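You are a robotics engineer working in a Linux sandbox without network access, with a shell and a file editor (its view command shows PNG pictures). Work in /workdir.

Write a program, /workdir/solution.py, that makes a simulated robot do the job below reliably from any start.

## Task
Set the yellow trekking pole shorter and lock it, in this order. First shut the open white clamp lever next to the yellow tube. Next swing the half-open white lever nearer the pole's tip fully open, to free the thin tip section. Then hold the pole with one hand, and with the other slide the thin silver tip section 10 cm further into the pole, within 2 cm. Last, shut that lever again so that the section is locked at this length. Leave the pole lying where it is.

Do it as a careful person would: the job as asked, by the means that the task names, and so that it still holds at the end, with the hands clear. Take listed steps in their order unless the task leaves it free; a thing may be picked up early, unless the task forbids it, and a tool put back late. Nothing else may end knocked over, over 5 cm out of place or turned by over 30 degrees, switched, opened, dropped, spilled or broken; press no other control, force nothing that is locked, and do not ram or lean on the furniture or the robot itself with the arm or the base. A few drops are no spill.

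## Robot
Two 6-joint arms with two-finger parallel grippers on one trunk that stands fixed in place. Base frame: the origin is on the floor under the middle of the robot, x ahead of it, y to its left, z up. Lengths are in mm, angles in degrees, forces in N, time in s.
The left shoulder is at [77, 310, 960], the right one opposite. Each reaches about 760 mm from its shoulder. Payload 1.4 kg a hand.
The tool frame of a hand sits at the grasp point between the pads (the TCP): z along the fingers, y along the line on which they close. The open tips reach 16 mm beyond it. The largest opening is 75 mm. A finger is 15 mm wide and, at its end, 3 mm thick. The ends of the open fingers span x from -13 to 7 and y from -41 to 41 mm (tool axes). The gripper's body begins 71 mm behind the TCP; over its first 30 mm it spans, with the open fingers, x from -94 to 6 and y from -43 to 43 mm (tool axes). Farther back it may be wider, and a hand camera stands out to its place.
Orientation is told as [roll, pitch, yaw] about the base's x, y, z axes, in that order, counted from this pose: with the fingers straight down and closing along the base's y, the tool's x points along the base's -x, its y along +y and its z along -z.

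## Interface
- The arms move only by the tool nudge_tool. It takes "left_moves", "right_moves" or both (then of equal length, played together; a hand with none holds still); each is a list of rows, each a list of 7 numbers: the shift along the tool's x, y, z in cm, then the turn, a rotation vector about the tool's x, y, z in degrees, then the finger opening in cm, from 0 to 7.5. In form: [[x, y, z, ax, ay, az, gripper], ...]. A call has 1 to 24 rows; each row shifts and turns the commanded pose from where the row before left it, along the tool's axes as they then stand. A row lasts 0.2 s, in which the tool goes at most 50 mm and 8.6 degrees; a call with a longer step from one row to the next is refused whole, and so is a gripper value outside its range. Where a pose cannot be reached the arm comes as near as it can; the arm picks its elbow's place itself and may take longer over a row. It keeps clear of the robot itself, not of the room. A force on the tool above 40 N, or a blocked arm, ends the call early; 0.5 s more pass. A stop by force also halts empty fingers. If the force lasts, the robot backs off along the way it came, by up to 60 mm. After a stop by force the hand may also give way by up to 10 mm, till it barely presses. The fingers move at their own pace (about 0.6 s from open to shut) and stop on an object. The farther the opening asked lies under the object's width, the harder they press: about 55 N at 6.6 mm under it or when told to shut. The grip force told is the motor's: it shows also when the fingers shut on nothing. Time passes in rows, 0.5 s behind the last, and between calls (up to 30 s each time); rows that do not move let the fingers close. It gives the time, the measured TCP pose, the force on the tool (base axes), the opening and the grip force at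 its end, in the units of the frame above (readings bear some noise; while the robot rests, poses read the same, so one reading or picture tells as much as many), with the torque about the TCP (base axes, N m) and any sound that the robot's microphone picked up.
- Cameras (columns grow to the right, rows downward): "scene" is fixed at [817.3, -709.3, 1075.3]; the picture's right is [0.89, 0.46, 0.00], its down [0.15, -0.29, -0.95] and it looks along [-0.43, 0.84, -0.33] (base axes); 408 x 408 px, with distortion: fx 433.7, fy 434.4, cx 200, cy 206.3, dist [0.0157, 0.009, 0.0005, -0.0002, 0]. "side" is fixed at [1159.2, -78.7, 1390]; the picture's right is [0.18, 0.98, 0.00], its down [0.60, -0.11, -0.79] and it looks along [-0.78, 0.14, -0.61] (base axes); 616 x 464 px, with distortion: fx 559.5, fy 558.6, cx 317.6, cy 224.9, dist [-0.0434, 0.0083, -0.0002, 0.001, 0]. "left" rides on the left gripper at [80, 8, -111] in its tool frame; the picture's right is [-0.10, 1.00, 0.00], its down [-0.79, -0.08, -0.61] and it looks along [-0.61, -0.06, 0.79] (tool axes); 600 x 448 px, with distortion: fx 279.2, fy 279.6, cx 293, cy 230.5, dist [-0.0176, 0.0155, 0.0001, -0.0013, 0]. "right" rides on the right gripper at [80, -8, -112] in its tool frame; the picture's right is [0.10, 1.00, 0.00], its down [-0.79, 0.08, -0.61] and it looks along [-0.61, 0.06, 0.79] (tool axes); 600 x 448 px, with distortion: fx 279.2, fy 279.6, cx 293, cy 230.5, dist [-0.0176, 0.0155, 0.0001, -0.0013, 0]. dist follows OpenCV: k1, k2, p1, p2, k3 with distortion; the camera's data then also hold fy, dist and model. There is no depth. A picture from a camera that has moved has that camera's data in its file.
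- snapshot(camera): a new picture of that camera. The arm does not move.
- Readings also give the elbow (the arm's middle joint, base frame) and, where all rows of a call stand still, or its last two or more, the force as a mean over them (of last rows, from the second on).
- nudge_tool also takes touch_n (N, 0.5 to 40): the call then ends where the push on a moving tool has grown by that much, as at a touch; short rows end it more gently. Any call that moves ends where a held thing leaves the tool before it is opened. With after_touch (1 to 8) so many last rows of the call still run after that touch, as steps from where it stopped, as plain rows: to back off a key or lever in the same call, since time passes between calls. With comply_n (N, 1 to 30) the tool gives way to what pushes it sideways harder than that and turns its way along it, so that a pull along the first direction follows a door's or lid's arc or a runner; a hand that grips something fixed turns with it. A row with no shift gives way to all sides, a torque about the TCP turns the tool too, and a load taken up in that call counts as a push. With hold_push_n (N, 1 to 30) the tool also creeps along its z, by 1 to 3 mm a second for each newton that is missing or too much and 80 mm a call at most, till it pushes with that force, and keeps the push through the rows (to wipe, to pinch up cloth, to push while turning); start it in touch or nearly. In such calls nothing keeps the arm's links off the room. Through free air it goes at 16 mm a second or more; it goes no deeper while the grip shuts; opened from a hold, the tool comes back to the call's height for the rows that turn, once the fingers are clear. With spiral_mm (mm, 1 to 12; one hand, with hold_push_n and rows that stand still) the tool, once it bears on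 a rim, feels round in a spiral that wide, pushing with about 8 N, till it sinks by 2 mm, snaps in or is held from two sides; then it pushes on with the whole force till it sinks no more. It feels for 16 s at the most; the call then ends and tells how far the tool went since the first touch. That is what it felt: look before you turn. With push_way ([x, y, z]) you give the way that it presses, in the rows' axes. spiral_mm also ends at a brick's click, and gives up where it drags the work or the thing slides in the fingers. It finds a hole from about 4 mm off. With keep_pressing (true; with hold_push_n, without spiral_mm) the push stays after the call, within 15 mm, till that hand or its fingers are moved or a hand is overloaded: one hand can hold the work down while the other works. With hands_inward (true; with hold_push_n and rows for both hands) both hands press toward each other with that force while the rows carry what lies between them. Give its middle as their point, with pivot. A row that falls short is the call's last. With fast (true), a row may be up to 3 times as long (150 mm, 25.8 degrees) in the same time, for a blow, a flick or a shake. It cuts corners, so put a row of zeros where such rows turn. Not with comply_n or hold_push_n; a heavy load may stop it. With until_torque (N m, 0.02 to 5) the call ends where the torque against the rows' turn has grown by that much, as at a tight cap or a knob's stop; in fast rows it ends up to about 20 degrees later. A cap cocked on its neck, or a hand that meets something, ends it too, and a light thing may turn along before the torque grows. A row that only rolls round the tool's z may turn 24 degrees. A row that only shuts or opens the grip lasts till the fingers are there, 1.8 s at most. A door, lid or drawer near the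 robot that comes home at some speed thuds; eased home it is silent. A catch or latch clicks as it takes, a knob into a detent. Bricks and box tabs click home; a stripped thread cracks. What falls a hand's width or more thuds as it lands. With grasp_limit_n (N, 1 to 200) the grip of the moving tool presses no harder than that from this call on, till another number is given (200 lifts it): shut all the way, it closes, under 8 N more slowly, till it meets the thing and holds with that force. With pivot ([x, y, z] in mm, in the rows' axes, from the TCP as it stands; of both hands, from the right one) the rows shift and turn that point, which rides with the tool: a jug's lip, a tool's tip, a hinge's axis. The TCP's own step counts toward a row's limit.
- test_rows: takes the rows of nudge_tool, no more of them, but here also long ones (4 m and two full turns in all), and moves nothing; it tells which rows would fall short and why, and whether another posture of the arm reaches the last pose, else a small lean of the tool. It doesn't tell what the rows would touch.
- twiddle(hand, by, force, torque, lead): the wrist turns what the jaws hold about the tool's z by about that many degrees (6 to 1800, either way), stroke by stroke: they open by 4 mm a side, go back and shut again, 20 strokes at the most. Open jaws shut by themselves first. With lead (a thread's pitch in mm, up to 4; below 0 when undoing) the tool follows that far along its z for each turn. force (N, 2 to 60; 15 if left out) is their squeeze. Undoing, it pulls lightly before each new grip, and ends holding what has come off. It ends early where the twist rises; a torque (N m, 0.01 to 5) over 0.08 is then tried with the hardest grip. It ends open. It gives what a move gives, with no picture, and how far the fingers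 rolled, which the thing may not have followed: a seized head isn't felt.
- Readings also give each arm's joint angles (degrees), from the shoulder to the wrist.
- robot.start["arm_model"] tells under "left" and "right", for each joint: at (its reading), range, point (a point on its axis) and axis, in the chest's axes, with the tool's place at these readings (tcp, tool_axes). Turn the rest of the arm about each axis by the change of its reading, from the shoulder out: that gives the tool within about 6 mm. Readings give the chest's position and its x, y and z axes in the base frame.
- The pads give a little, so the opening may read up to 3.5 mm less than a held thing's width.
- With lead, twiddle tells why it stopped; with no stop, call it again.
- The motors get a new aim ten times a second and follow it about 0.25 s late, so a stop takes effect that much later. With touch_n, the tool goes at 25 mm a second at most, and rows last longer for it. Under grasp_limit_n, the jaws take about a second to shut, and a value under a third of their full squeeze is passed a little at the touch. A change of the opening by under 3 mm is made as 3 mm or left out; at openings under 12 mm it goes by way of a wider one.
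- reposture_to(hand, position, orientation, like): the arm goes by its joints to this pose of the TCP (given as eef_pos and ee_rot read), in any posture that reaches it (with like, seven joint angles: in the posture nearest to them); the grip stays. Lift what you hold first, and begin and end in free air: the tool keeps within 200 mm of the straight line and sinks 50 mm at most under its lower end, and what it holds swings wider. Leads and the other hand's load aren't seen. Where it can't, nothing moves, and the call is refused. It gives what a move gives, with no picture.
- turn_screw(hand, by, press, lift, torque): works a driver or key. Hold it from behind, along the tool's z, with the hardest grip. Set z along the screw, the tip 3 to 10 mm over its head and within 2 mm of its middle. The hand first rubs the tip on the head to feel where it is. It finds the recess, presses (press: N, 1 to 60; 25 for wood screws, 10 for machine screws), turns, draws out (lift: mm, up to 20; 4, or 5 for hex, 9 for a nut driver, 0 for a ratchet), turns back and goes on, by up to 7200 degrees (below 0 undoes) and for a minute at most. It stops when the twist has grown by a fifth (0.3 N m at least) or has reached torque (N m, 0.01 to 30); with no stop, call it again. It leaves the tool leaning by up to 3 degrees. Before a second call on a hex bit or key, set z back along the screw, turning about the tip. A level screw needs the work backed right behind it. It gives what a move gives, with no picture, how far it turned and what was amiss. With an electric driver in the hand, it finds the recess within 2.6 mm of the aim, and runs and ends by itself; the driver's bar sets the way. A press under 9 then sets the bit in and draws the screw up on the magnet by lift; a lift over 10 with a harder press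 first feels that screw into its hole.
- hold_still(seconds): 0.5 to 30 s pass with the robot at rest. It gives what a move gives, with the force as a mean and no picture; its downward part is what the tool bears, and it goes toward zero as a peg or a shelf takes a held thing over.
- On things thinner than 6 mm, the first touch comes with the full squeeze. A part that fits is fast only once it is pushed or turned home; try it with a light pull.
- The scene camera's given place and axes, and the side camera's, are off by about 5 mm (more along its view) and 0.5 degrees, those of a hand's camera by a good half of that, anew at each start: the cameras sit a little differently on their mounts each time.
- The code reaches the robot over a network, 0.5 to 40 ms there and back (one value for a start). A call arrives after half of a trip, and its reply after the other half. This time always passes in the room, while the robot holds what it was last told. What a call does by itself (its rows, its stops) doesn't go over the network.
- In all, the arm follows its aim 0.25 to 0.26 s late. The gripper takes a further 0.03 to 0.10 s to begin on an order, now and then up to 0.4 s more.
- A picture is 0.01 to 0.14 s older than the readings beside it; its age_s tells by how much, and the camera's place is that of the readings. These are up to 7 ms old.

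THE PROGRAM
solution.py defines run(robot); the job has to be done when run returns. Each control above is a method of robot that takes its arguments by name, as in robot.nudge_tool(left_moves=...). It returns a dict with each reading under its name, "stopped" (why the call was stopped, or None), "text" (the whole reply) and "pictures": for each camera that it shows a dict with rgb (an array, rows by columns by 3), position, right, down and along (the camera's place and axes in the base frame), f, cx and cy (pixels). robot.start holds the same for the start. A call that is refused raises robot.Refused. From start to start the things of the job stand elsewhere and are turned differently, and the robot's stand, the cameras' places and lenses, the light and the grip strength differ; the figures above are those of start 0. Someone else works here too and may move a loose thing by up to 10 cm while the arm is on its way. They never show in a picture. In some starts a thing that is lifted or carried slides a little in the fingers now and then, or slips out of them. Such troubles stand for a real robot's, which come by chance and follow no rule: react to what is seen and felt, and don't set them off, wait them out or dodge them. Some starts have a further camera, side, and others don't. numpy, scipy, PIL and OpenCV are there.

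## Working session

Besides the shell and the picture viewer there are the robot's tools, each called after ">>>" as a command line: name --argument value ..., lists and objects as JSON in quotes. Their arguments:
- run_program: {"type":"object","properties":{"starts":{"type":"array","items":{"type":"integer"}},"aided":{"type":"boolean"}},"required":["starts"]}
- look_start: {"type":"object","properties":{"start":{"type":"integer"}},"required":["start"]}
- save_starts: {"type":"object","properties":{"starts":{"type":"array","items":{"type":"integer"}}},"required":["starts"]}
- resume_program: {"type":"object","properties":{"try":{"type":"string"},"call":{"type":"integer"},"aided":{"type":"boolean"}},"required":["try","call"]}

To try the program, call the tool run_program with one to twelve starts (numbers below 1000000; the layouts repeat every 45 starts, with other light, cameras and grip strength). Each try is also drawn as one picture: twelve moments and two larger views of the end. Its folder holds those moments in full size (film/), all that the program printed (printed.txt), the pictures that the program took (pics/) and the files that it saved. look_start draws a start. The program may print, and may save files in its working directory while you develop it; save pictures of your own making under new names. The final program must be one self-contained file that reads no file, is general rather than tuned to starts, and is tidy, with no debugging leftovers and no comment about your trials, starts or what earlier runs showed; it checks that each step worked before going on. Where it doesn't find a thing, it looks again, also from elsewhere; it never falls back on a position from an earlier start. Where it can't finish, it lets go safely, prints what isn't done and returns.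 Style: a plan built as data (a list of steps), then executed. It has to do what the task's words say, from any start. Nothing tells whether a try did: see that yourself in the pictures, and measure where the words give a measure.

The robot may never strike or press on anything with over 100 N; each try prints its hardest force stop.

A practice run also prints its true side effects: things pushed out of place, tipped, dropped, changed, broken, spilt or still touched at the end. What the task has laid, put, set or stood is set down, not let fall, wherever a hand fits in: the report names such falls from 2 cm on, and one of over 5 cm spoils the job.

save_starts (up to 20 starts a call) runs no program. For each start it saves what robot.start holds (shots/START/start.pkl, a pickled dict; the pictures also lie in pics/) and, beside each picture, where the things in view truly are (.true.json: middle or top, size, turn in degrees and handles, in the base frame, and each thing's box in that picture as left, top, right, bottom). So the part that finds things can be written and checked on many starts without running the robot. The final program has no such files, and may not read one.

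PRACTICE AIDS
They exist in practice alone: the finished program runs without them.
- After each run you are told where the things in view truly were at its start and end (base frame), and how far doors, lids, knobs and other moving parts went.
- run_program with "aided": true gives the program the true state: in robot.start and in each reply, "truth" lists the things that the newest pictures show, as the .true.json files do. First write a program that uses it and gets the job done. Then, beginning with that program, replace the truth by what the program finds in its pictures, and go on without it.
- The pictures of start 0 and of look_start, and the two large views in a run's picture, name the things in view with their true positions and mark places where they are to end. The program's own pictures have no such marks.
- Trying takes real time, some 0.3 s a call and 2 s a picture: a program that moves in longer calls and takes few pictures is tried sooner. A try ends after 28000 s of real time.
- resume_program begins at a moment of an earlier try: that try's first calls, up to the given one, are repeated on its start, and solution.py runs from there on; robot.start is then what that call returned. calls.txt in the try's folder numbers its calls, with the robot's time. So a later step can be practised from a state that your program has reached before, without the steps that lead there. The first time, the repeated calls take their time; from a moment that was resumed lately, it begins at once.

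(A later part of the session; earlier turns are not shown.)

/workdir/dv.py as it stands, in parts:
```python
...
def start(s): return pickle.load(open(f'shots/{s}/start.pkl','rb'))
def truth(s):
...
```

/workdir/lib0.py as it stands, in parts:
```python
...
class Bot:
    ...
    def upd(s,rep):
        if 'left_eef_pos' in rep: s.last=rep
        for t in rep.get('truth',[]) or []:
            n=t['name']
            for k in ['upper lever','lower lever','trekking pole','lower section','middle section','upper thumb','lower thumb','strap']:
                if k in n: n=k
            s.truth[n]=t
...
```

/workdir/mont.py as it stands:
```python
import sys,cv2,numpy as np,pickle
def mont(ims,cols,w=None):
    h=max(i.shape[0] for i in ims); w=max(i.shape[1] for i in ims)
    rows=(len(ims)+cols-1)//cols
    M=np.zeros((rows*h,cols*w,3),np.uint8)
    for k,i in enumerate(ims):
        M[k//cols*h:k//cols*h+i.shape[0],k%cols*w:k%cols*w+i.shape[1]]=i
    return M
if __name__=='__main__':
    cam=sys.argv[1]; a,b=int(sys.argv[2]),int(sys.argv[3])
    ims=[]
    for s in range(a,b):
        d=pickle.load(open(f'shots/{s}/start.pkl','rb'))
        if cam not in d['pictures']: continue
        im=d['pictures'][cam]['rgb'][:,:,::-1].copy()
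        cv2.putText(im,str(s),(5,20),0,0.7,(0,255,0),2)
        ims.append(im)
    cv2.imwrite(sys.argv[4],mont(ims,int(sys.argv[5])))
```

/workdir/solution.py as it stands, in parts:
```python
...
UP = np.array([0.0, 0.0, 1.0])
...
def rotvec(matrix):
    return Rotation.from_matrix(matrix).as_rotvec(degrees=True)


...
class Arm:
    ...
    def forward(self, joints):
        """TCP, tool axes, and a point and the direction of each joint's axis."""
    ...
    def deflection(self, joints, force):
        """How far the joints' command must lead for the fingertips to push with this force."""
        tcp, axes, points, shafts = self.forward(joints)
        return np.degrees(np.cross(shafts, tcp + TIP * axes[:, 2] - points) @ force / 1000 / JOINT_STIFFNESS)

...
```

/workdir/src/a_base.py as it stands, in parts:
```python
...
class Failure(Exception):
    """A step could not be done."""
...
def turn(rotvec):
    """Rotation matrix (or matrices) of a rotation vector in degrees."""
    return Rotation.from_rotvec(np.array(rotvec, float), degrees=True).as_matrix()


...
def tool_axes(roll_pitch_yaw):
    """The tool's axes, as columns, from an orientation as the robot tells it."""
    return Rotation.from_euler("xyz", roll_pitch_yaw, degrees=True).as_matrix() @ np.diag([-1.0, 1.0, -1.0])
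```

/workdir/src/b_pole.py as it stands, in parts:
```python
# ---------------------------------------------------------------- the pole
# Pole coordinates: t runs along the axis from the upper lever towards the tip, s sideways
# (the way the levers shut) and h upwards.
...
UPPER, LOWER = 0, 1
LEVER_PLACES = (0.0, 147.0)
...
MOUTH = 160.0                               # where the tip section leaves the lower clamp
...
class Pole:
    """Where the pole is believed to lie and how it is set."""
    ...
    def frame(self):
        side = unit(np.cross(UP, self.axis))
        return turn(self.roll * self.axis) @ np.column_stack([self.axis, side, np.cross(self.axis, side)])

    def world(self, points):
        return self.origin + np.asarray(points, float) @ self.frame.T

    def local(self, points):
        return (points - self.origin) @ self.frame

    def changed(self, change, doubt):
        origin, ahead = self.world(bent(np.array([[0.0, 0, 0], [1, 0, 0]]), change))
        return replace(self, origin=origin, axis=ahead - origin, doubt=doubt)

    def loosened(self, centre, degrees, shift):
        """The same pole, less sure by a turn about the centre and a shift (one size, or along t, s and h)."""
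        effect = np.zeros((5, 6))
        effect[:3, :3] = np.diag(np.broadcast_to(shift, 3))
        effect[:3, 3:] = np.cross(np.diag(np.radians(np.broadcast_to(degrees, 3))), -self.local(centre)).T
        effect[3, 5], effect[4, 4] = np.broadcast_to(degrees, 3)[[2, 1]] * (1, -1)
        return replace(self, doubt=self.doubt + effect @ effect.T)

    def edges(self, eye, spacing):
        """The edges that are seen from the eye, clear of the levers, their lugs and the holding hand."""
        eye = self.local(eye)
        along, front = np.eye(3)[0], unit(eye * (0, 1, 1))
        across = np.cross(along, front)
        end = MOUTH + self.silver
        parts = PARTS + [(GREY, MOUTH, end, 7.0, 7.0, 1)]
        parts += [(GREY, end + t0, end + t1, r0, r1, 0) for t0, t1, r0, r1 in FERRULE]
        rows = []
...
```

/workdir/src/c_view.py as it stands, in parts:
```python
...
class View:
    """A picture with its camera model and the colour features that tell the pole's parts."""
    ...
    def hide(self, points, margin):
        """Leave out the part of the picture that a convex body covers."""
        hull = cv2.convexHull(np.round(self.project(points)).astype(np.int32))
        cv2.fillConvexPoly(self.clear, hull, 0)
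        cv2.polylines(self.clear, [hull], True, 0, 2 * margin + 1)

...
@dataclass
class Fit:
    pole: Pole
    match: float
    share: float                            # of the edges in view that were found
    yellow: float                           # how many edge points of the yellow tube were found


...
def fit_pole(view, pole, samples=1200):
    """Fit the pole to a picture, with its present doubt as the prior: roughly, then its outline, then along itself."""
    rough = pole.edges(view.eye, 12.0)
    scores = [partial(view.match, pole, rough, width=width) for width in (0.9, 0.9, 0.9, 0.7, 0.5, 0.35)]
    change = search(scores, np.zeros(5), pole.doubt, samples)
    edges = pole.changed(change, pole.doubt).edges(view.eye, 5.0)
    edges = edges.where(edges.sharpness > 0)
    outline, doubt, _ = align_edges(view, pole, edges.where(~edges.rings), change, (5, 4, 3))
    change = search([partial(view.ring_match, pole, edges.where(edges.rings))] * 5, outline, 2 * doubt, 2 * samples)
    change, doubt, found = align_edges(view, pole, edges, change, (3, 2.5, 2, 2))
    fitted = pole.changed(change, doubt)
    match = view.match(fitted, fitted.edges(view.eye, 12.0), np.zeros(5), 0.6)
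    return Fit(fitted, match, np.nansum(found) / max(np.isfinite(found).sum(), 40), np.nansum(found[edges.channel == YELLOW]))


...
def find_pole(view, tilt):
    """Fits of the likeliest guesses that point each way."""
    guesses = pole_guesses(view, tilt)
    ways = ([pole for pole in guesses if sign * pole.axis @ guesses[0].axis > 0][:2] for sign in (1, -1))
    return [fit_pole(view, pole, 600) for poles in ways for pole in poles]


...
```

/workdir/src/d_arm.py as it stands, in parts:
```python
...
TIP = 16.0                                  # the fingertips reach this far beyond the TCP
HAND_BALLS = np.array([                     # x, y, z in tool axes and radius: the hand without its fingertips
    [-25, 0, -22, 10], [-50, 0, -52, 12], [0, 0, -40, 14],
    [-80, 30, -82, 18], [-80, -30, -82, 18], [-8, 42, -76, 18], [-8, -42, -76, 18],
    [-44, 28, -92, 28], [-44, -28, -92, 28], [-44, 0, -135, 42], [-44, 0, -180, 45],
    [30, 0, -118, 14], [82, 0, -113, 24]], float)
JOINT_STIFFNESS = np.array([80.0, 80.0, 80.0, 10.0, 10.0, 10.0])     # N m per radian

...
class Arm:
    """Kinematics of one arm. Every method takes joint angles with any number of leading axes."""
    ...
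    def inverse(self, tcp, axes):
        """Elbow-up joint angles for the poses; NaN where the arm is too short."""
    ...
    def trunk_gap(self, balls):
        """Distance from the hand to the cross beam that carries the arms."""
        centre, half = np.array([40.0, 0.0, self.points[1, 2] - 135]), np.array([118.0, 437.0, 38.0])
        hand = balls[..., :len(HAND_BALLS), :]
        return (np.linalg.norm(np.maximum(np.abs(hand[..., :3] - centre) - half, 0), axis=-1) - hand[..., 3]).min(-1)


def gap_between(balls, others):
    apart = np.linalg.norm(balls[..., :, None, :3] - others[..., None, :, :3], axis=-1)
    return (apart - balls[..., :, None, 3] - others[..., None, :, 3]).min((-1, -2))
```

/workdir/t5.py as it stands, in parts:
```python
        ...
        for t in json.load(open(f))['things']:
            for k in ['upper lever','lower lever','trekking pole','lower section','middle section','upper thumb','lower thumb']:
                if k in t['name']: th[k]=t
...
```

View /workdir/v/m1.png

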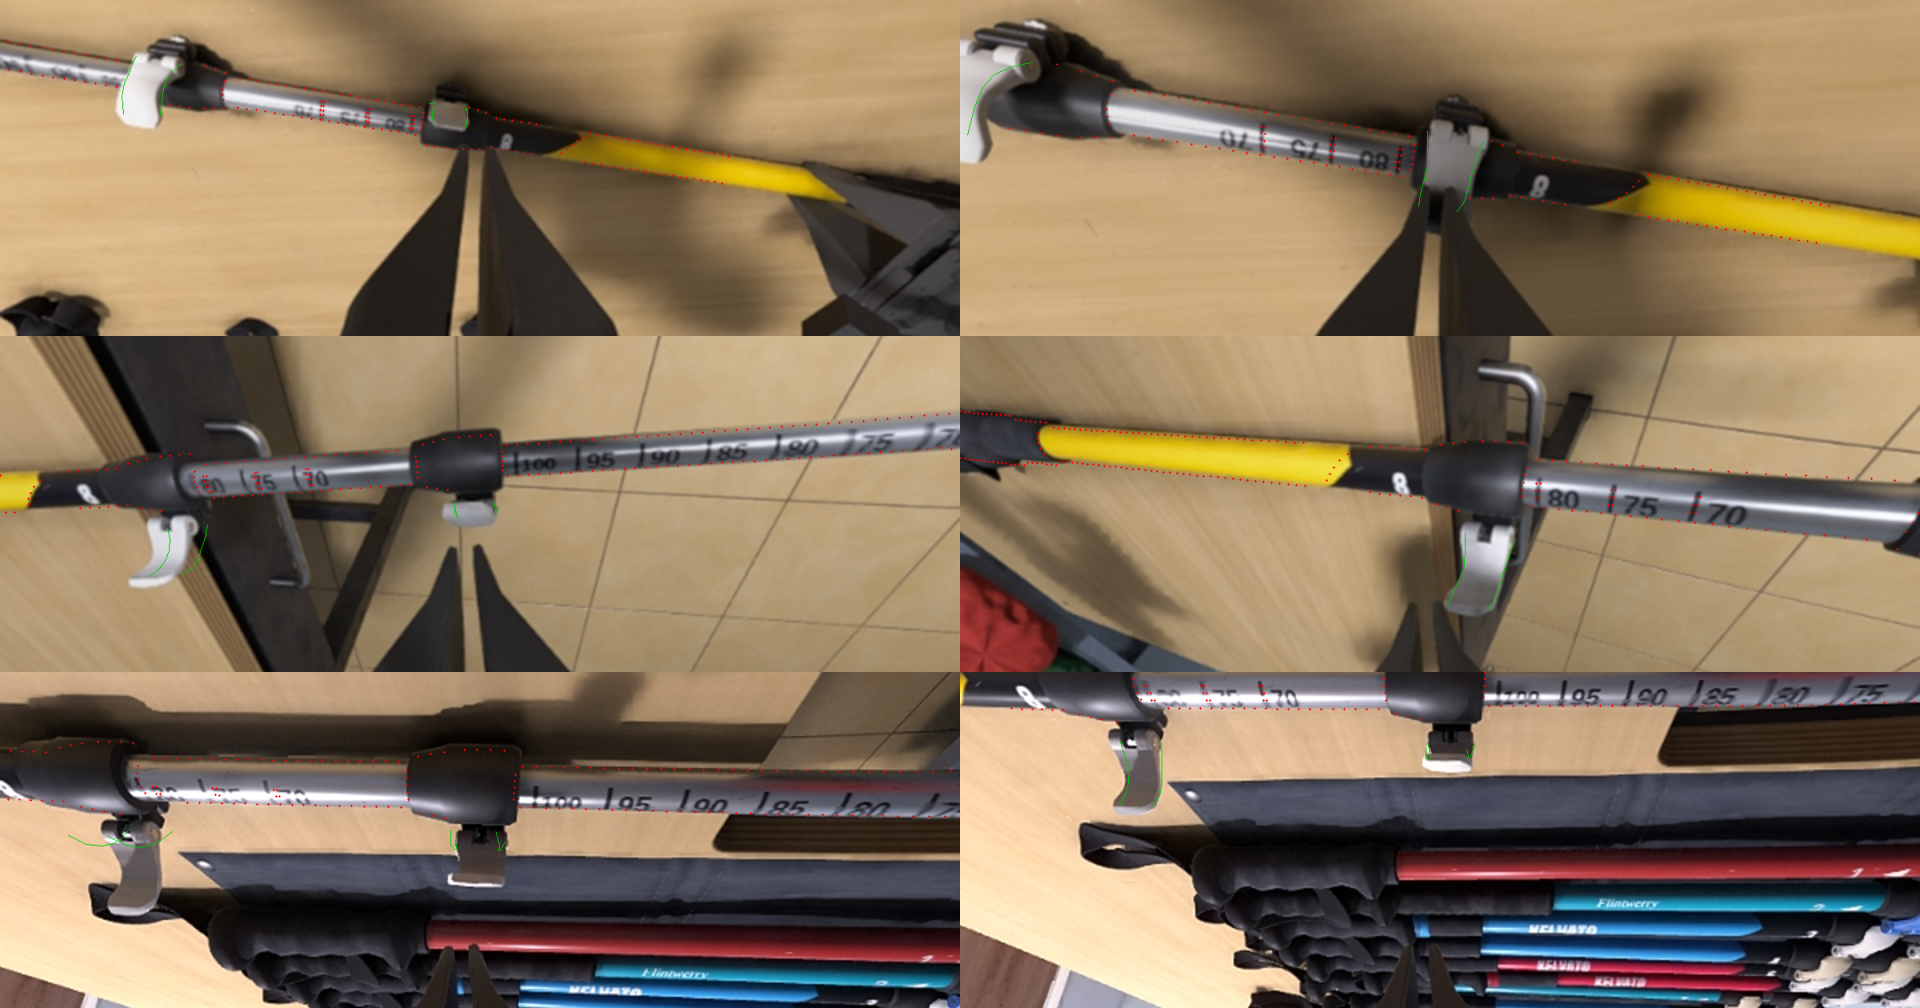

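```bash
cd /workdir && python - <<'EOF'
s=open('src/b_pole.py').read()
a=s.index("    def loosened"); b=s.index("    def edges(self")
s=s[:a]+'''    def turn_effect(self, centre):
        """The change of pose for each degree that the pole is turned about the centre, about the base's axes."""
        shifts = np.cross(np.radians(np.eye(3)), self.origin - centre) @ self.frame
        return np.vstack([shifts.T, self.frame[:, 2], -self.frame[:, 1]])

    def loosened(self, centre, degrees, shift):
        """The same pole, less sure by a turn about the centre and a shift; each has one size, or one for t, s and h."""
        effect = np.hstack([np.eye(5, 3) * shift, self.turn_effect(centre) @ self.frame * degrees])
        return replace(self, doubt=self.doubt + effect @ effect.T)

'''+s[b:]
open('src/b_pole.py','w').write(s)
s=open('src/c_view.py').read()
s=s.replace("""class Fit:
    pole: Pole
""","""class Fit:
    pole: Pole
    change: np.ndarray
""").replace("return Fit(fitted, match,","return Fit(fitted, change, match,")
s+='''
def locate_pole(views):
    """The pole that best explains the pictures together, or None. Each comes with its camera's error in degrees and mm."""
    found = [(fit, view) for view, degrees, _ in views for fit in find_pole(view, 0.2 + degrees) if fit.yellow > 20]
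    best, best_match = None, 50.0
    for fit, source in sorted(found, key=lambda pair: -pair[0].match)[:3]:
        degrees, shift = next(error for view, *error in views if view is source)
        pole, match = fit.pole.loosened(source.eye, degrees, shift), fit.match
        for view, degrees, shift in views:
            if view is not source:
                other = fit_pole(view, pole.loosened(view.eye, degrees, shift), 600)
                match += max(other.match, 0)
                if other.match > 40:
                    gain = pole.doubt @ np.linalg.inv(pole.loosened(view.eye, degrees, shift).doubt + other.pole.doubt)
                    pole = pole.changed(gain @ other.change, pole.doubt - gain @ pole.doubt)
        if match > best_match:
            best, best_match = pole, match
    return best


class Bearing:
    """Where the pole lies in one arm's readings, and the skew by which the hand is really turned from its reading."""

    def __init__(self, pole):
        self.pole = pole.loosened(pole.world([-100, 0, 0]), (0, 1.2, 1.2), 13.0)
        self.skew = np.zeros(3)
        self.doubt = block_diag(self.pole.doubt, 3.0 ** 2 * np.eye(3))

    def loosen(self, centre, degrees, shift, skew):
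        added = replace(self.pole, doubt=np.zeros((5, 5))).loosened(centre, degrees, shift).doubt
        self.doubt = self.doubt + block_diag(added, skew ** 2 * np.eye(3))

    def expected(self, tcp):
        """The pole as the camera should show it, and how that depends on the bearing."""
        pole, back = self.pole, turn(-self.skew)
        effect = np.hstack([np.eye(5), -pole.turn_effect(tcp)])
        return replace(pole, origin=tcp + back @ (pole.origin - tcp), axis=back @ pole.axis,
                       roll=pole.roll - self.skew @ pole.axis, doubt=effect @ self.doubt @ effect.T), effect

    def update(self, tcp, fit):
        expected, effect = self.expected(tcp)
        gain = self.doubt @ effect.T @ np.linalg.inv(expected.doubt)
        step = gain @ fit.change
        self.doubt = self.doubt - gain @ (expected.doubt - fit.pole.doubt) @ gain.T
        self.pole, self.skew = self.pole.changed(step[:5], self.doubt[:5, :5]), self.skew + step[5:]

'''
open('src/c_view.py','w').write(s)
s=open('src/d_arm.py').read()
s=s.replace("""JOINT_STIFFNESS =""","""FINGERTIP = np.array([2.0, 0.0, TIP])       # the point between the fingertips
FINGER = np.array([                         # corners of one finger; y counts from its pad
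    [6, 0, 16], [-2, 0, 16], [6, 3, 16], [6, 8, -12], [6, 22, -42], [6, 22, -64], [6, 0, -64],
    [-21, 0, -2], [-55, 0, -45], [-55, 0, -64]], float)
FINGER_EDGES = np.array([[0, 0.18, -0.98], [0, -0.18, -0.98], [-0.72, 0, -0.69]])     # from the fingertips upwards
PALM = np.array(list(itertools.product((6, -94), (-55, 55), (-62, -105))), float)
JOINT_FRICTION = np.array([0.15, 0.6, 0.25, 0.3, 0.2, 0.2])          # degrees that a joint trails its command
JOINT_STIFFNESS =""")
open('src/d_arm.py','w').write(s)
EOF
cat > src/e_stance.py <<'EOF'

# ---------------------------------------------------------------- choosing how each hand stands

HOVER = 80.0                                # height of the first look over each action
GRIP_HEIGHT = 5.0                           # of the TCP over the axis of a gripped tube
SLIDE = 100.0


@dataclass
class Stance:
    """Where along the pole a hand works, how it is turned in pole coordinates, and how well that suits the arm."""
    t: float
    axes: np.ndarray
    cost: float
    balls: np.ndarray


def shortfall(value, wanted, scale):
    return (np.maximum(wanted - value, 0) / scale) ** 2


def grip_cost(axes):
    """A tube on a table is best gripped with both fingers equally low."""
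    return (np.degrees(np.arcsin(axes[:, 2, 1])) / 12) ** 2


def poke_cost(axes, way, overhang):
    """The fingers must not lean over a lever that they push; the camera sees best across the pole."""
    edges = FINGER_EDGES @ axes.transpose(0, 2, 1)
    leaning = np.degrees(np.arctan2(way * edges[..., 1], edges[..., 2])).max(-1)
    return shortfall(-leaning, -overhang, 5) + 1.5 * axes[:, 0, 0] ** 2


@dataclass
class Action:
    """What decides a stance: places along the pole with their costs, and stops (dt, s, h) that must all be reached."""
    places: dict
    stops: list
    spins: range
    point: np.ndarray
    cost: object


def grip_action(places, run):
    stops = [(dt, 0, GRIP_HEIGHT + h) for dt in {-run, 0} for h in (HOVER, 0)]
    return Action(places, stops, range(-90, 91, 180), np.zeros(3), grip_cost)


def poke_action(lever, way, overhang):
    stops = [(0, -10, 25 + HOVER), (0, -15 - 38 * way, 30), (0, -15 + 18 * way, 20)]
    return Action({LEVER_PLACES[lever]: 0}, stops, range(0, 360, 15), FINGERTIP, partial(poke_cost, way=way, overhang=overhang))


HOLDING = grip_action({-130: 0.6, -160: 0.2, -190: 0, -220: 0, -245: 0.4}, 0)
SLIDING = grip_action({MOUTH + SLIDE + 50: 0.5, MOUTH + SLIDE + 65: 0, MOUTH + SLIDE + 80: 0}, SLIDE + 10)
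SHUTTING = [poke_action(lever, 1, 45) for lever in (UPPER, LOWER)]
OPENING = poke_action(LOWER, -1, 15)


def rate_stances(arm, pole, action):
    """The best ways for the arm to stand for the action, the best first."""
    options = itertools.product(action.places, action.spins, range(-42, 43, 6), range(-48, 49, 6))
    t, spin, side_lean, lean = np.array(list(options), float).T
    x, y, z = np.eye(3)
    axes = turn(side_lean[:, None] * x) @ turn(lean[:, None] * y) @ turn(spin[:, None] * z) @ np.column_stack([y, x, -z])
    tcp = t[:, None, None] * x + np.array(action.stops, float) - (axes @ action.point)[:, None]
    joints = arm.inverse(pole.world(tcp), (pole.frame @ axes)[:, None])
    room = np.minimum(joints - arm.limits[:, 0], arm.limits[:, 1] - joints)
    fits = (room > 3).all((1, 2))
    if not fits.any():
        return []
    t, side_lean, lean, axes, joints, room = (values[fits] for values in (t, side_lean, lean, axes, joints, room))
    balls = arm.balls(joints)
    hand = balls[..., :len(HAND_BALLS), :]
    handle = [[*pole.world([k, 0, 6]), 24] for k in range(-470, -340, 25)]
    levers = [[*pole.world([k, s, 30]), 14] for k in LEVER_PLACES for s in (-24, -5)]
    shaft = [[*pole.world([k, 0, 0]), 11] for k in range(-330, 400, 15)]
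    cost = (shortfall(room, 16, 5).sum(-1) + shortfall(joints[..., 2], 65, 16)
            + shortfall(arm.trunk_gap(balls), 40, 8)
            + shortfall((hand[..., 2] - hand[..., 3]).min(-1) - pole.origin[2], 8, 4)
            + shortfall(gap_between(hand[..., 2:, :], np.array(handle + levers + shaft)), 20, 5)).max(-1)
    cost += (side_lean / 25) ** 2 + (lean / 22) ** 2 + action.cost(axes) + np.array([action.places[k] for k in t])
    return [Stance(t[k], axes[k], cost[k], balls[k]) for k in np.argsort(cost)[:150] if cost[k] < 1000]


def best_beside(stances, other_arm):
    """The best of the stances that keeps away from the other arm's balls, and what it costs."""
    if not stances:
        raise Failure("the arms cannot reach the pole as it lies")
    apart = gap_between(np.array([stance.balls for stance in stances]), other_arm).min(-1)
    costs = np.array([stance.cost for stance in stances]) + shortfall(apart, 55, 10)
    return stances[np.argmin(costs)], costs.min()


def choose_hold(holder, worker, pole):
    """The stance for holding that leaves the other arm the best ways to work, and that arm's first stance."""
    work = [rate_stances(worker, pole, action) for action in (SHUTTING[UPPER], OPENING, SLIDING)]
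    holds = rate_stances(holder, pole, HOLDING)[:60]
    if not holds:
        raise Failure("the arms cannot reach the pole as it lies")
    hold = min(holds, key=lambda hold: hold.cost + sum(best_beside(stances, hold.balls[-1])[1] for stances in work))
    return hold, best_beside(work[0], hold.balls[-1])[0]

EOF
cat > t7.py <<'EOF'
import sys,time
from dv import *
for f in ('a_base','b_pole','c_view','d_arm','e_stance'): exec(open(f'src/{f}.py').read())
for s in range(int(sys.argv[1]),int(sys.argv[2])):
    d=start(s); o,a=truth(s); T=Pole(o,a,None); t0=time.time()
    A={h:Arm(d['arm_model'][h],np.array(d['chest position']),np.array(d['chest axes'])) for h in('left','right')}
    w,hd=('left','right') if a[1]>0 else ('right','left')
    hold,up=choose_hold(A[hd],A[w],T); out=f'{s:2d} {w[0]}'
    c=[hold,up]+[best_beside(rate_stances(A[w],T,x),hold.balls[-1])[0] for x in (OPENING,SLIDING,SHUTTING[1])]
    for v in c:
        R=v.axes; z=R[:,2]
        out+=f'|{v.t:.0f} c{v.cost:.0f} a{np.degrees(np.arctan2(z[1],-z[2])):.0f} b{np.degrees(np.arcsin(z[0])):.0f} x{np.degrees(np.arctan2(R[1,0],R[0,0])):.0f}'
    q={h:A[h].inverse(np.array(d[h+'_eef_pos']),tool_axes(d[h+'_ee_rot'])) for h in A}
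    g={hd:A[hd].inverse(T.world([hold.t,0,85]),T.frame@hold.axes),w:A[w].inverse(T.world([0,-10,120]),T.frame@up.axes)}
    B={h:A[h].balls(np.linspace(q[h],g[h],20)) for h in A}
    out+=f' gap{gap_between(B["left"],B["right"]).min():.0f} tr{min(A[h].trunk_gap(B[h]).min() for h in A):.0f} z{min((B[h][:,:13,2]-B[h][:,:13,3]).min() for h in A)-o[2]:.0f}'
    print(out)
EOF
export OMP_NUM_THREADS=1; time (python t7.py 0 23 > /tmp/a.txt & python t7.py 23 45 > /tmp/b.txt; wait); cat /tmp/a.txt /tmp/b.txt
```

```text
 0 r|-220 c0 a0 b0 x180|0 c2 a6 b-18 x47|147 c1 a12 b-6 x-105|325 c0 a0 b0 x180|147 c1 a12 b0 x-90 gap72 tr196 z98
 1 l|-220 c4 a-18 b0 x0|0 c12 a-42 b-30 x-32|147 c6 a-30 b-30 x-29|325 c6 a-24 b6 x-178|147 c5 a-36 b-18 x-23 gap68 tr173 z97
 2 l|-220 c0 a0 b0 x180|0 c3 a-36 b-6 x124|147 c3 a-18 b0 x-14|325 c4 a-18 b12 x4|147 c2 a-36 b0 x90 gap81 tr180 z98
 3 l|-220 c0 a0 b0 x0|0 c3 a-30 b-18 x120|147 c1 a-6 b0 x-60|325 c0 a0 b0 x0|147 c1 a-18 b-6 x90 gap68 tr151 z101
 4 l|-220 c0 a0 b0 x180|0 c1 a-18 b-6 x106|147 c1 a6 b0 x-30|340 c0 a0 b0 x180|147 c0 a-6 b-6 x90 gap82 tr158 z98
 5 l|-220 c0 a0 b0 x0|0 c1 a-6 b-18 x-62|147 c1 a0 b0 x-45|340 c0 a0 b0 x0|147 c0 a-6 b-6 x90 gap61 tr187 z99
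 6 l|-220 c0 a0 b0 x180|0 c2 a-6 b-30 x-64|147 c1 a-6 b6 x-60|325 c0 a0 b0 x0|147 c0 a-12 b-6 x105 gap100 tr190 z101
 7 l|-220 c0 a0 b0 x0|0 c2 a-30 b-6 x107|147 c1 a-6 b0 x-30|325 c0 a0 b0 x0|147 c1 a-18 b-6 x90 gap67 tr171 z98
 8 l|-220 c1 a0 b12 x180|0 c0 a-6 b0 x90|147 c1 a0 b0 x-135|325 c0 a0 b6 x180|147 c0 a-6 b0 x90 gap83 tr114 z103
 9 l|-190 c0 a0 b-6 x180|0 c1 a0 b-24 x-76|147 c0 a0 b6 x-75|340 c0 a0 b0 x0|147 c0 a-6 b0 x90 gap63 tr172 z95
10 r|-220 c0 a0 b0 x0|0 c0 a0 b0 x-90|147 c0 a6 b0 x-90|325 c0 a0 b0 x0|147 c0 a0 b0 x-90 gap54 tr148 z98
11 r|-220 c0 a0 b0 x180|0 c0 a6 b-6 x-105|147 c0 a6 b0 x-90|325 c0 a0 b0 x0|147 c0 a0 b0 x-90 gap80 tr129 z98
12 r|-220 c0 a0 b6 x0|0 c2 a18 b-12 x-120|147 c2 a18 b-6 x-90|325 c1 a6 b0 x0|147 c1 a18 b0 x-90 gap87 tr158 z96
13 l|-220 c0 a0 b0 x180|0 c1 a-24 b-6 x90|147 c2 a0 b0 x-15|325 c0 a0 b0 x0|147 c1 a-18 b0 x90 gap66 tr148 z98
14 r|-220 c0 a0 b0 x0|0 c0 a0 b0 x-90|147 c0 a6 b0 x-90|325 c0 a0 b0 x0|147 c0 a0 b0 x-90 gap54 tr138 z98
15 r|-190 c0 a0 b-6 x180|0 c1 a0 b-24 x76|147 c0 a6 b0 x-90|325 c0 a0 b0 x0|147 c0 a0 b0 x-90 gap59 tr178 z95
16 l|-190 c0 a0 b0 x0|0 c4 a-24 b-30 x128|147 c1 a0 b-12 x-75|340 c0 a0 b-6 x0|147 c1 a-6 b-12 x-61 gap84 tr79 z99
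17 l|-245 c2 a-6 b18 x-178|0 c0 a6 b0 x105|147 c3 a6 b-24 x-177|340 c0 a0 b0 x180|147 c1 a6 b-6 x60 gap121 tr100 z105
18 r|-190 c0 a6 b0 x180|0 c3 a18 b-30 x64|147 c2 a18 b-18 x-90|340 c0 a6 b-6 x1|147 c1 a12 b-18 x-104 gap73 tr167 z98
19 r|-220 c0 a0 b0 x180|0 c1 a0 b-6 x-120|147 c0 a6 b0 x-90|325 c0 a0 b0 x180|147 c0 a0 b0 x-90 gap72 tr105 z98
20 l|-220 c3 a-18 b0 x0|0 c2 a-30 b-12 x106|147 c1 a-6 b-6 x-30|325 c0 a0 b0 x180|147 c1 a-18 b-6 x106 gap74 tr155 z97
21 r|-220 c0 a0 b0 x180|0 c0 a0 b0 x-105|147 c0 a6 b0 x-90|325 c0 a0 b0 x180|147 c0 a0 b0 x-90 gap66 tr152 z98
22 l|-220 c0 a0 b0 x180|0 c0 a-12 b-6 x90|147 c1 a0 b0 x15|325 c0 a0 b0 x180|147 c0 a-12 b0 x90 gap60 tr128 z98
23 l|-220 c0 a0 b0 x180|0 c1 a-24 b-12 x90|147 c1 a0 b6 x-45|325 c0 a0 b0 x0|147 c0 a-12 b0 x90 gap84 tr189 z98
24 l|-220 c1 a-6 b6 x1|0 c11 a-42 b-24 x-27|147 c9 a-30 b-18 x-22|325 c10 a-30 b6 x3|147 c7 a-36 b-18 x-23 gap73 tr175 z95
25 l|-160 c9 a-24 b-18 x172|0 c3 a6 b-36 x102|147 c0 a6 b0 x-75|340 c0 a0 b0 x0|147 c0 a-6 b0 x90 gap43 tr157 z88
26 r|-220 c4 a-18 b6 x2|0 c20 a-6 b-24 x-134|147 c1 a0 b-18 x-46|325 c0 a0 b0 x0|147 c2 a-12 b-12 x-152 gap54 tr36 z95
27 l|-190 c0 a0 b0 x0|0 c9 a-42 b-48 x102|147 c2 a-12 b-18 x-62|340 c1 a-6 b-12 x-1|147 c2 a-6 b-24 x-63 gap92 tr46 z99
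28 r|-220 c0 a0 b0 x0|0 c0 a0 b-12 x75|147 c0 a6 b0 x-90|340 c0 a0 b0 x0|147 c0 a0 b0 x-90 gap41 tr168 z98
29 r|-190 c1 a6 b-6 x-179|0 c1 a6 b-24 x76|147 c0 a6 b-6 x-90|340 c0 a0 b0 x0|147 c0 a0 b-6 x-90 gap59 tr210 z95
30 r|-220 c0 a0 b0 x180|0 c1 a12 b-12 x-90|147 c0 a6 b-6 x-90|325 c0 a0 b0 x0|147 c0 a6 b0 x-90 gap85 tr183 z98
31 r|-190 c0 a0 b0 x0|0 c2 a12 b-24 x76|147 c0 a6 b-6 x-90|340 c0 a0 b0 x0|147 c0 a0 b0 x75 gap34 tr179 z98
32 l|-220 c0 a-6 b0 x0|0 c4 a-36 b-12 x149|147 c2 a-12 b-18 x-33|340 c0 a-6 b0 x180|147 c2 a-30 b-6 x107 gap70 tr186 z98
33 l|-220 c0 a0 b6 x180|0 c0 a-6 b0 x90|147 c1 a0 b6 x-135|325 c5 a-12 b30 x-173|147 c1 a-18 b6 x90 gap66 tr125 z100
34 l|-220 c0 a0 b0 x180|0 c1 a-6 b-18 x-62|147 c1 a6 b0 x-45|325 c0 a0 b0 x0|147 c0 a-6 b-6 x90 gap79 tr189 z98
35 l|-220 c0 a0 b0 x0|0 c2 a-24 b-12 x106|147 c1 a0 b-6 x-30|340 c0 a0 b0 x0|147 c1 a-18 b-6 x90 gap74 tr181 z98
36 l|-220 c0 a0 b6 x0|0 c3 a-36 b-12 x123|147 c2 a-12 b-6 x-31|325 c1 a-6 b6 x-179|147 c2 a-30 b-6 x90 gap57 tr178 z96
37 r|-190 c0 a0 b0 x180|0 c1 a0 b-18 x76|147 c0 a6 b0 x-90|325 c0 a0 b0 x0|147 c0 a0 b0 x-90 gap65 tr165 z98
38 r|-220 c0 a0 b0 x180|0 c1 a6 b-12 x61|147 c0 a6 b-6 x-90|325 c0 a0 b0 x0|147 c0 a0 b-6 x-90 gap74 tr200 z98
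39 l|-190 c0 a0 b0 x0|0 c2 a-30 b-12 x121|147 c2 a-6 b-6 x-30|325 c0 a0 b0 x180|147 c1 a-24 b-6 x90 gap51 tr209 z99
40 r|-190 c0 a0 b0 x180|0 c2 a12 b-24 x49|147 c2 a18 b-12 x-90|340 c0 a6 b0 x180|147 c1 a18 b-6 x-90 gap59 tr220 z98
41 r|-220 c0 a0 b0 x0|0 c0 a6 b-12 x-90|147 c0 a6 b0 x-90|325 c0 a0 b0 x0|147 c0 a0 b0 x-90 gap71 tr105 z98
42 l|-220 c1 a0 b18 x180|0 c0 a-6 b0 x90|147 c1 a0 b-6 x-135|325 c1 a-6 b18 x-178|147 c0 a-6 b0 x90 gap93 tr125 z105
43 r|-190 c1 a6 b0 x180|0 c1 a0 b-18 x61|147 c0 a6 b0 x-90|340 c0 a0 b0 x0|147 c0 a0 b0 x-90 gap57 tr179 z100
44 l|-220 c0 a0 b6 x180|0 c5 a-36 b-6 x176|147 c5 a-24 b-12 x-19|325 c6 a-24 b6 x2|147 c4 a-30 b-6 x-16 gap53 tr190 z100
real	1m43.880s
user	2m46.522s
sys	0m17.672s
```

```bash
cd /workdir && python - <<'EOF'
s=open('src/e_stance.py').read()
s=s.replace('''def best_beside(stances, other_arm):
    """The best of the stances that keeps away from the other arm's balls, and what it costs."""''','''def best_beside(stances, other_arm, like=None):
    """The best of the stances that keeps away from the other arm's balls and is turned like the given axes, and its cost."""''')
s=s.replace('''    return stances[np.argmin(costs)], costs.min()''','''    if like is not None:
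        costs += np.linalg.norm(rotvec(np.array([stance.axes for stance in stances]) @ like.T), axis=1) / 120
    return stances[np.argmin(costs)], costs.min()''')
open('src/e_stance.py','w').write(s)
EOF
cat > src/f_hand.py <<'EOF'

# ---------------------------------------------------------------- moving a hand

WIDE, POKING = 75.0, 6.0                    # finger openings
BRISK, GENTLE, CAREFUL = 40.0, 15.0, 5.0    # mm for each row of a move


def play(robot, hands, paths):
    """Lead each hand's command along its path of joint angles, all together, and take the new readings."""
    moves = {}
    for hand, path in paths.items():
        tcp, axes, _, _ = hand.arm.forward(np.vstack([hand.command, path]))
        back = axes[:-1].transpose(0, 2, 1)
        shifts = (back @ np.diff(tcp, axis=0)[..., None])[..., 0]
        moves[hand.side + "_moves"] = np.column_stack([shifts / 10, rotvec(back @ axes[1:]), np.full(len(path), hand.opening / 10)])
        hand.command = path[-1]
    for first in range(0, len(path), 24):
        reply = robot.nudge_tool(**{name: rows[first:first + 24].tolist() for name, rows in moves.items()})
        for hand in hands:
            hand.read(reply)
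        if reply["stopped"] or "out of reach" in reply["text"]:
            for hand in paths:
                hand.forget_command()
            return False
    return True


class Hand:
    """One arm. Its joints are soft, so the command leads them by friction and sag, and by any push that is wanted."""

    def __init__(self, robot, side, hands):
        self.robot, self.side, self.hands = robot, side, hands
        start = robot.start
        self.arm = Arm(start["arm_model"][side], np.array(start["chest position"]), np.array(start["chest axes"]))
        self.read(start)
        self.forget_command()
        self.opening = self.gap
        self.bearing = self.last_look = None

    def read(self, reply):
        self.tcp, self.axes = np.array(reply[self.side + "_eef_pos"], float), tool_axes(reply[self.side + "_ee_rot"])
        self.gap = reply[self.side + "_finger_gap"]
        joints = self.arm.inverse(self.tcp, self.axes)
        self.joints = joints if np.isfinite(joints).all() else np.array(reply[self.side + "_joint angles"])[Arm.JOINTS]

    def forget_command(self):
        self.command = self.aim = self.joints
        self.lead, self.heading = np.zeros(6), np.zeros(6)

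    @property
    def pole(self):
        return self.bearing.pole

    @property
    def stance_axes(self):
        return self.pole.frame.T @ turn(self.bearing.skew) @ self.axes

    def place(self, point):
        """Where a point of the tool is, in pole coordinates."""
        return self.pole.local(self.tcp) + self.stance_axes @ point

    def joints_for(self, place, axes, point):
        """Joint angles that put a point of the tool at the place, all in pole coordinates."""
        goal = self.arm.inverse(self.pole.world(place - axes @ point), turn(-self.bearing.skew) @ self.pole.frame @ axes)
        if not np.isfinite(goal).all():
            raise Failure(f"the {self.side} arm is too short")
        return goal

    def rows_needed(self, aim, pace):
        tcp, axes, _, _ = self.arm.forward(np.linspace(self.aim, aim, 13))
        steps = np.linalg.norm(np.diff(tcp, axis=0), axis=1) / pace
        turns = np.linalg.norm(rotvec(axes[1:] @ axes[:-1].transpose(0, 2, 1)), axis=1) / 6
        return int(12 * max(steps.max(), turns.max())) + 1

    def path_to(self, aim, rows):
        """The commands that take the joints to the aim. Friction is taken up first."""
        change = np.clip((aim - self.aim) / 0.3, -1, 1)
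        turnabout = np.abs(change) * (np.sign(change) - self.heading)
        self.heading, self.lead = self.heading + turnabout, self.lead + JOINT_FRICTION * turnabout
        path = np.linspace(self.aim, aim, rows + 1)[rows > 1 and 0 or 1:] + self.lead
        self.aim = aim
        return np.clip(path, self.arm.limits[:, 0] + 0.5, self.arm.limits[:, 1] - 0.5)

    def learn_lead(self):
        """In free air, what the joints fall short of their aim is sag and friction."""
        self.lead, self.aim = self.command - self.joints, self.joints

    def drive(self, aim, pace):
        return play(self.robot, self.hands, {self: self.path_to(aim, self.rows_needed(aim, pace))})

    def move(self, place, axes, point, pace=GENTLE, push=(0, 0, 0)):
        """Move without correcting, as where something may be touched, with a push in pole coordinates."""
        goal = self.joints_for(np.array(place, float), axes, point)
        return self.drive(goal + self.arm.deflection(goal, self.pole.frame @ push), pace)

    def go(self, place, axes, point, pace=GENTLE, within=6.0):
        """Move through free air, and correct until the point is that near to the place."""
        for _ in range(5):
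            self.move(place, axes, point, pace)
            self.learn_lead()
            if np.linalg.norm(self.place(point) - place) < within:
                return
        if np.linalg.norm(self.place(point) - place) > within + 12:
            raise Failure(f"the {self.side} hand is kept from its place")

    def set_fingers(self, opening):
        if opening != self.opening:
            self.opening = opening
            play(self.robot, self.hands, {self: np.tile(self.command, (3, 1))})

    def view(self):
        """A new picture from the hand's camera, with the hand itself left out."""
        view = View(self.robot.snapshot(camera=self.side)["pictures"][self.side])
        for body in [(FINGER + (0, self.gap / 2, 0)) * (1, side, 1) for side in (-1, 1)] + [PALM]:
            view.hide(self.tcp + body @ self.axes.T, 7)
        return view

    def look(self, shift=1.0):
        """Correct the bearing from a new picture; the pole may have shifted that much. Gives the picture and the fit, or None."""
        if self.last_look is not None:
            moved = np.linalg.norm(self.tcp - self.last_look[0])
            turned = np.linalg.norm(rotvec(self.axes @ self.last_look[1].T))
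            self.bearing.loosen(self.tcp, 0.3 + 0.1 * shift, shift + 0.025 * moved + min(0.1 * turned, 8),
                                0.4 + 0.004 * moved + min(0.04 * turned, 3))
        self.last_look = self.tcp, self.axes
        view = self.view()
        fit = fit_pole(view, self.bearing.expected(self.tcp)[0])
        if fit.share < 0.4 or fit.match < 12:
            return None
        self.bearing.update(self.tcp, fit)
        return view, fit.pole

EOF
sed -i 's/\[rows > 1 and 0 or 1:\]/[1:]/' src/f_hand.py
cat > src/g_job.py <<'EOF'

# ---------------------------------------------------------------- the job

TCP = np.zeros(3)
HOLD_DOWN = 18.0                            # N with which the pole is held on the table


class Job:
    def __init__(self, robot):
        self.robot = robot
        self.hands = []
        self.hands += [Hand(robot, side, self.hands) for side in ("left", "right")]
        self.holder = self.worker = self.stance = None

    def survey(self):
        cameras = [name for name in ("scene", "side") if name in self.robot.start["pictures"]]
        views = [(View(self.robot.snapshot(camera=name)["pictures"][name]), 0.5, 6.0) for name in cameras]
        return locate_pole(views + [(hand.view(), 3.0, 13.0) for hand in self.hands])

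    def travel(self, aims):
        rows = max(hand.rows_needed(aim, BRISK) for hand, aim in aims.items())
        play(self.robot, self.hands, {hand: hand.path_to(aim, rows) for hand, aim in aims.items()})
        for hand in aims:
            hand.learn_lead()

    def hold_pole(self):
        pole = self.survey()
        self.worker, self.holder = self.hands if pole.axis[1] > 0 else self.hands[::-1]
        holder, worker = self.holder, self.worker
        hold, first = choose_hold(holder.arm, worker.arm, pole)
        for hand in self.hands:
            hand.bearing, hand.last_look = Bearing(pole), None
        grip = np.array([hold.t, 0, GRIP_HEIGHT])
        self.travel({holder: holder.joints_for(grip + HOVER * UP, hold.axes, TCP),
                     worker: worker.joints_for(np.array([first.t, -10, 45 + HOVER]), first.axes, FINGERTIP)})
        holder.look()
        holder.go(grip + 40 * UP, hold.axes, TCP)
        holder.look(4)
        holder.set_fingers(45)
        holder.go(grip + 8 * UP, hold.axes, TCP, within=3)
        holder.look(2)
        holder.go(grip + 2 * UP, hold.axes, TCP, within=2.5)
        holder.set_fingers(0)
        holder.move(holder.place(TCP), holder.stance_axes, TCP, CAREFUL, (0, 0, -HOLD_DOWN))
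        worker.bearing.pole = replace(worker.pole, bare_from=hold.t + 60)

    def stand(self, action, offset):
        worker = self.worker
        stances = rate_stances(worker.arm, worker.pole, action)
        self.stance = best_beside(stances, self.holder.arm.balls(self.holder.joints), worker.stance_axes)[0]
        worker.opening = WIDE
        worker.go(np.array([self.stance.t, 0, 0]) + offset, self.stance.axes, action.point, BRISK, 12)

    def see_lever(self, lever):
        worker = self.worker
        view, pole = worker.look()
        angle, roll, quality = measure_lever(view, pole, lever)
        return angle

    def set_lever(self, lever, angle):
        levers = list(self.worker.pole.levers)
        levers[lever] = angle
        self.worker.bearing.pole = replace(self.worker.pole, levers=tuple(levers))

    def watch_place(self, lever):
        """Where the fingertips stand for a close look at the lever."""
        axes = self.stance.axes
        place = np.array([LEVER_PLACES[lever], -10, 25]) - axes @ (12, 0, 45)
        return np.array([place[0], place[1], max(place[2], 58 + 45 * abs(axes[2, 1]))])

    def shut_lever(self, lever):
        worker, t = self.worker, LEVER_PLACES[lever]
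        self.stand(SHUTTING[lever], (0, -10, 25 + HOVER))
        axes = self.stance.axes
        self.see_lever(lever)
        worker.go(self.watch_place(lever), axes, FINGERTIP)
        self.see_lever(lever)
        worker.set_fingers(POKING)
        worker.go((t, -53, 60), axes, FINGERTIP)
        worker.go((t, -53, 31), axes, FINGERTIP, within=3)
        worker.move((t, 0, 31), axes, FINGERTIP, CAREFUL * 2, (0, 1, 0))
        miss = np.zeros(3)
        for push in (6, 12, 18):
            worker.move(np.array([t, 3, 18]) + miss, axes, FINGERTIP, CAREFUL, (0, 0, -push))
            miss[:2] += 0.7 * ((t, 3) - worker.place(FINGERTIP)[:2])
        worker.move(worker.place(FINGERTIP) + 25 * UP, axes, FINGERTIP)
        worker.go(self.watch_place(lever), axes, FINGERTIP)
        worker.set_fingers(WIDE)
        self.set_lever(lever, 0.0)
        self.see_lever(lever)
        worker.go((t, -10, 25 + HOVER), axes, FINGERTIP, within=12)

    def open_lever(self, lever):
        worker, t = self.worker, LEVER_PLACES[lever]
        self.stand(OPENING, (0, -10, 25 + HOVER))
        axes = self.stance.axes
        self.see_lever(lever)
        worker.go(self.watch_place(lever), axes, FINGERTIP)
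        self.see_lever(lever)
        worker.set_fingers(POKING)
        worker.go((t, 24, 60), axes, FINGERTIP)
        worker.go((t, 24, 25), axes, FINGERTIP, within=3)
        for s, h in ((4, 25), (-10, 30), (-28, 32)):
            worker.move((t, s, h), axes, FINGERTIP, CAREFUL)
        worker.move((t, -8, 36), axes, FINGERTIP)
        worker.go(self.watch_place(lever), axes, FINGERTIP)
        worker.set_fingers(WIDE)
        self.set_lever(lever, LEVER_OPEN)
        self.see_lever(lever)
        worker.go((t, -10, 25 + HOVER), axes, FINGERTIP, within=12)

    def slide_in(self, distance):
        worker, holder = self.worker, self.holder
        self.stand(SLIDING, (-SLIDE, 0, GRIP_HEIGHT + HOVER + 30))
        axes, t = self.stance.axes, self.stance.t
        worker.look()
        worker.go((t, 0, GRIP_HEIGHT + HOVER), axes, TCP)
        worker.look()
        worker.set_fingers(45)
        worker.go((t, 0, 30), axes, TCP, within=3)
        worker.look()
        worker.go((t, 0, 5), axes, TCP, within=3)
        worker.set_fingers(0)
        start, held = worker.place(TCP), holder.place(TCP)
        aim = start.copy()
        for part in (30, 35, 25, 100, 100, 100):
            done = start[0] - worker.place(TCP)[0] + holder.place(TCP)[0] - held[0]
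            if abs(distance - done) < 3:
                break
            aim[0] -= min(part, distance - done)
            worker.move(aim, axes, TCP, CAREFUL * 2)
        worker.move(worker.place(TCP), axes, TCP, CAREFUL * 2)
        worker.set_fingers(45)
        worker.bearing.pole = replace(worker.pole, silver=worker.pole.silver - distance)
        worker.go((t - distance, 0, GRIP_HEIGHT + HOVER + 30), axes, TCP, within=12)
        worker.set_fingers(WIDE)
        worker.look()

    def let_go(self):
        holder = self.holder
        place, axes = holder.place(TCP), holder.stance_axes
        holder.move(place, axes, TCP, CAREFUL)
        holder.set_fingers(45)
        holder.go(place + HOVER * UP, axes, TCP, within=12)


PLAN = [
    ("hold the pole", Job.hold_pole, ()),
    ("shut the upper lever", Job.shut_lever, (UPPER,)),
    ("open the lower lever", Job.open_lever, (LOWER,)),
    ("slide the tip section in", Job.slide_in, (SLIDE,)),
    ("shut the lower lever", Job.shut_lever, (LOWER,)),
    ("let go of the pole", Job.let_go, ()),
]


def run(robot):
    job = Job(robot)
    for name, action, arguments in PLAN:
        action(job, *arguments)
EOF
cat > src/z_dev.py <<'EOF'


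# ---- development logging
import pickle, sys, traceback, time
LOG = []; LINES = []; TRUTH = {}
def note(*a): LINES.append(' '.join(str(x) for x in a))
class Spy:
    def __init__(s, r): s.r = r; s.start = r.start; s.Refused = r.Refused; s.n = 0; s.last = r.start; s.see(r.start)
    def see(s, rep):
        for t in rep.get('truth') or []:
            for k in ['upper lever', 'lower lever', 'lower section', 'middle section']:
                if k in t['name']: TRUTH[k] = t
    def __getattr__(s, name):
        def call(**kw):
            rep = getattr(s.r, name)(**kw); s.n += 1; s.see(rep)
            if 'left_eef_pos' in rep: s.last = rep
            if rep['stopped'] or 'reach' in rep['text']: note('  !!', s.n, rep['stopped'], rep['text'][:300].replace('\n', ' '))
            return rep
        return call
def tr(): return '[' + ' '.join(f"{TRUTH[k]['now']:.0f}" for k in ['upper lever', 'lower lever', 'lower section', 'middle section'] if k in TRUTH) + ']'
def r1(x): return ' '.join(f'{v:.1f}' for v in np.ravel(x))
_move, _look, _fit, _meas, _fing = Hand.move, Hand.look, fit_pole, measure_lever, Hand.set_fingers
LAST = {}
def move(s, place, axes, point, pace=GENTLE, push=(0, 0, 0)):
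    r = _move(s, place, axes, point, pace, push)
    other = [h for h in s.hands if h is not s][0]
    note(f'  {s.robot.n} {s.side[0]} to', r1(place), 'push', *push, '| at', r1(s.place(point)), '| F', r1(np.array(s.robot.last[s.side + '_force']) @ s.pole.frame), '| o', r1(other.place(TCP)), '| dq', r1(s.command - s.joints))
    return r
def fing(s, o):
    _fing(s, o); note(f'  {s.robot.n} {s.side[0]} fingers {o} ->', s.gap)
def fit_pole(view, pole, samples=1200):
    f = _fit(view, pole, samples); LAST['fit'] = f; LAST['prior'] = pole; return f
def look(s, *a, **k):
    r = _look(s, *a, **k); f = LAST['fit']
    LOG.append(dict(n=s.robot.n, side=s.side, tcp=s.tcp, axes=s.axes, gap=s.gap, prior=vars(LAST['prior']).copy(), fit=vars(f.pole).copy(), truth=dict(TRUTH), step=LAST.get('step')))
    note(f'{s.robot.n} {s.side[0]} LOOK m={f.match:.0f} sh={f.share:.2f} ch', r1(f.change), 'sd', r1(np.sqrt(np.diag(LAST['prior'].doubt))), 'skew', r1(s.bearing.skew @ s.pole.frame), tr(), 'FAIL' if r is None else '')
    return r
def measure_lever(view, pole, lever):
    r = _meas(view, pole, lever); LOG[-1]['lever'] = lever; note('   LEVER', lever, *[f'{x:.2f}' for x in r], tr()); return r
Hand.move, Hand.look, Hand.set_fingers = move, look, fing
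def _wrap(name, fn):
    def g(job, *a):
        LAST['step'] = name; note('==', name, job.robot.n); r = fn(job, *a)
        if job.stance is not None: note('   stance x', r1(job.stance.axes[:, 0]), 'z', r1(job.stance.axes[:, 2]))
        return r
    return g
PLAN = [(n, _wrap(n, f), a) for n, f, a in PLAN]
_run = run
def run(robot):
    try: _run(Spy(robot))
    except Exception: note(traceback.format_exc()); print(traceback.format_exc()[-300:])
    open('log.txt', 'w').write('\n'.join(LINES)); pickle.dump(LOG, open('looks.pkl', 'wb'))
EOF
cat > build.sh <<'EOF'
#!/bin/bash
cd /workdir; cat src/[a-g]_*.py > solution.py
if [ "$1" != final ]; then cat src/z_dev.py >> solution.py; fi
python -c "import ast;ast.parse(open('solution.py').read())"
EOF
chmod +x build.sh; ./build.sh
```

```text
(no output)
```

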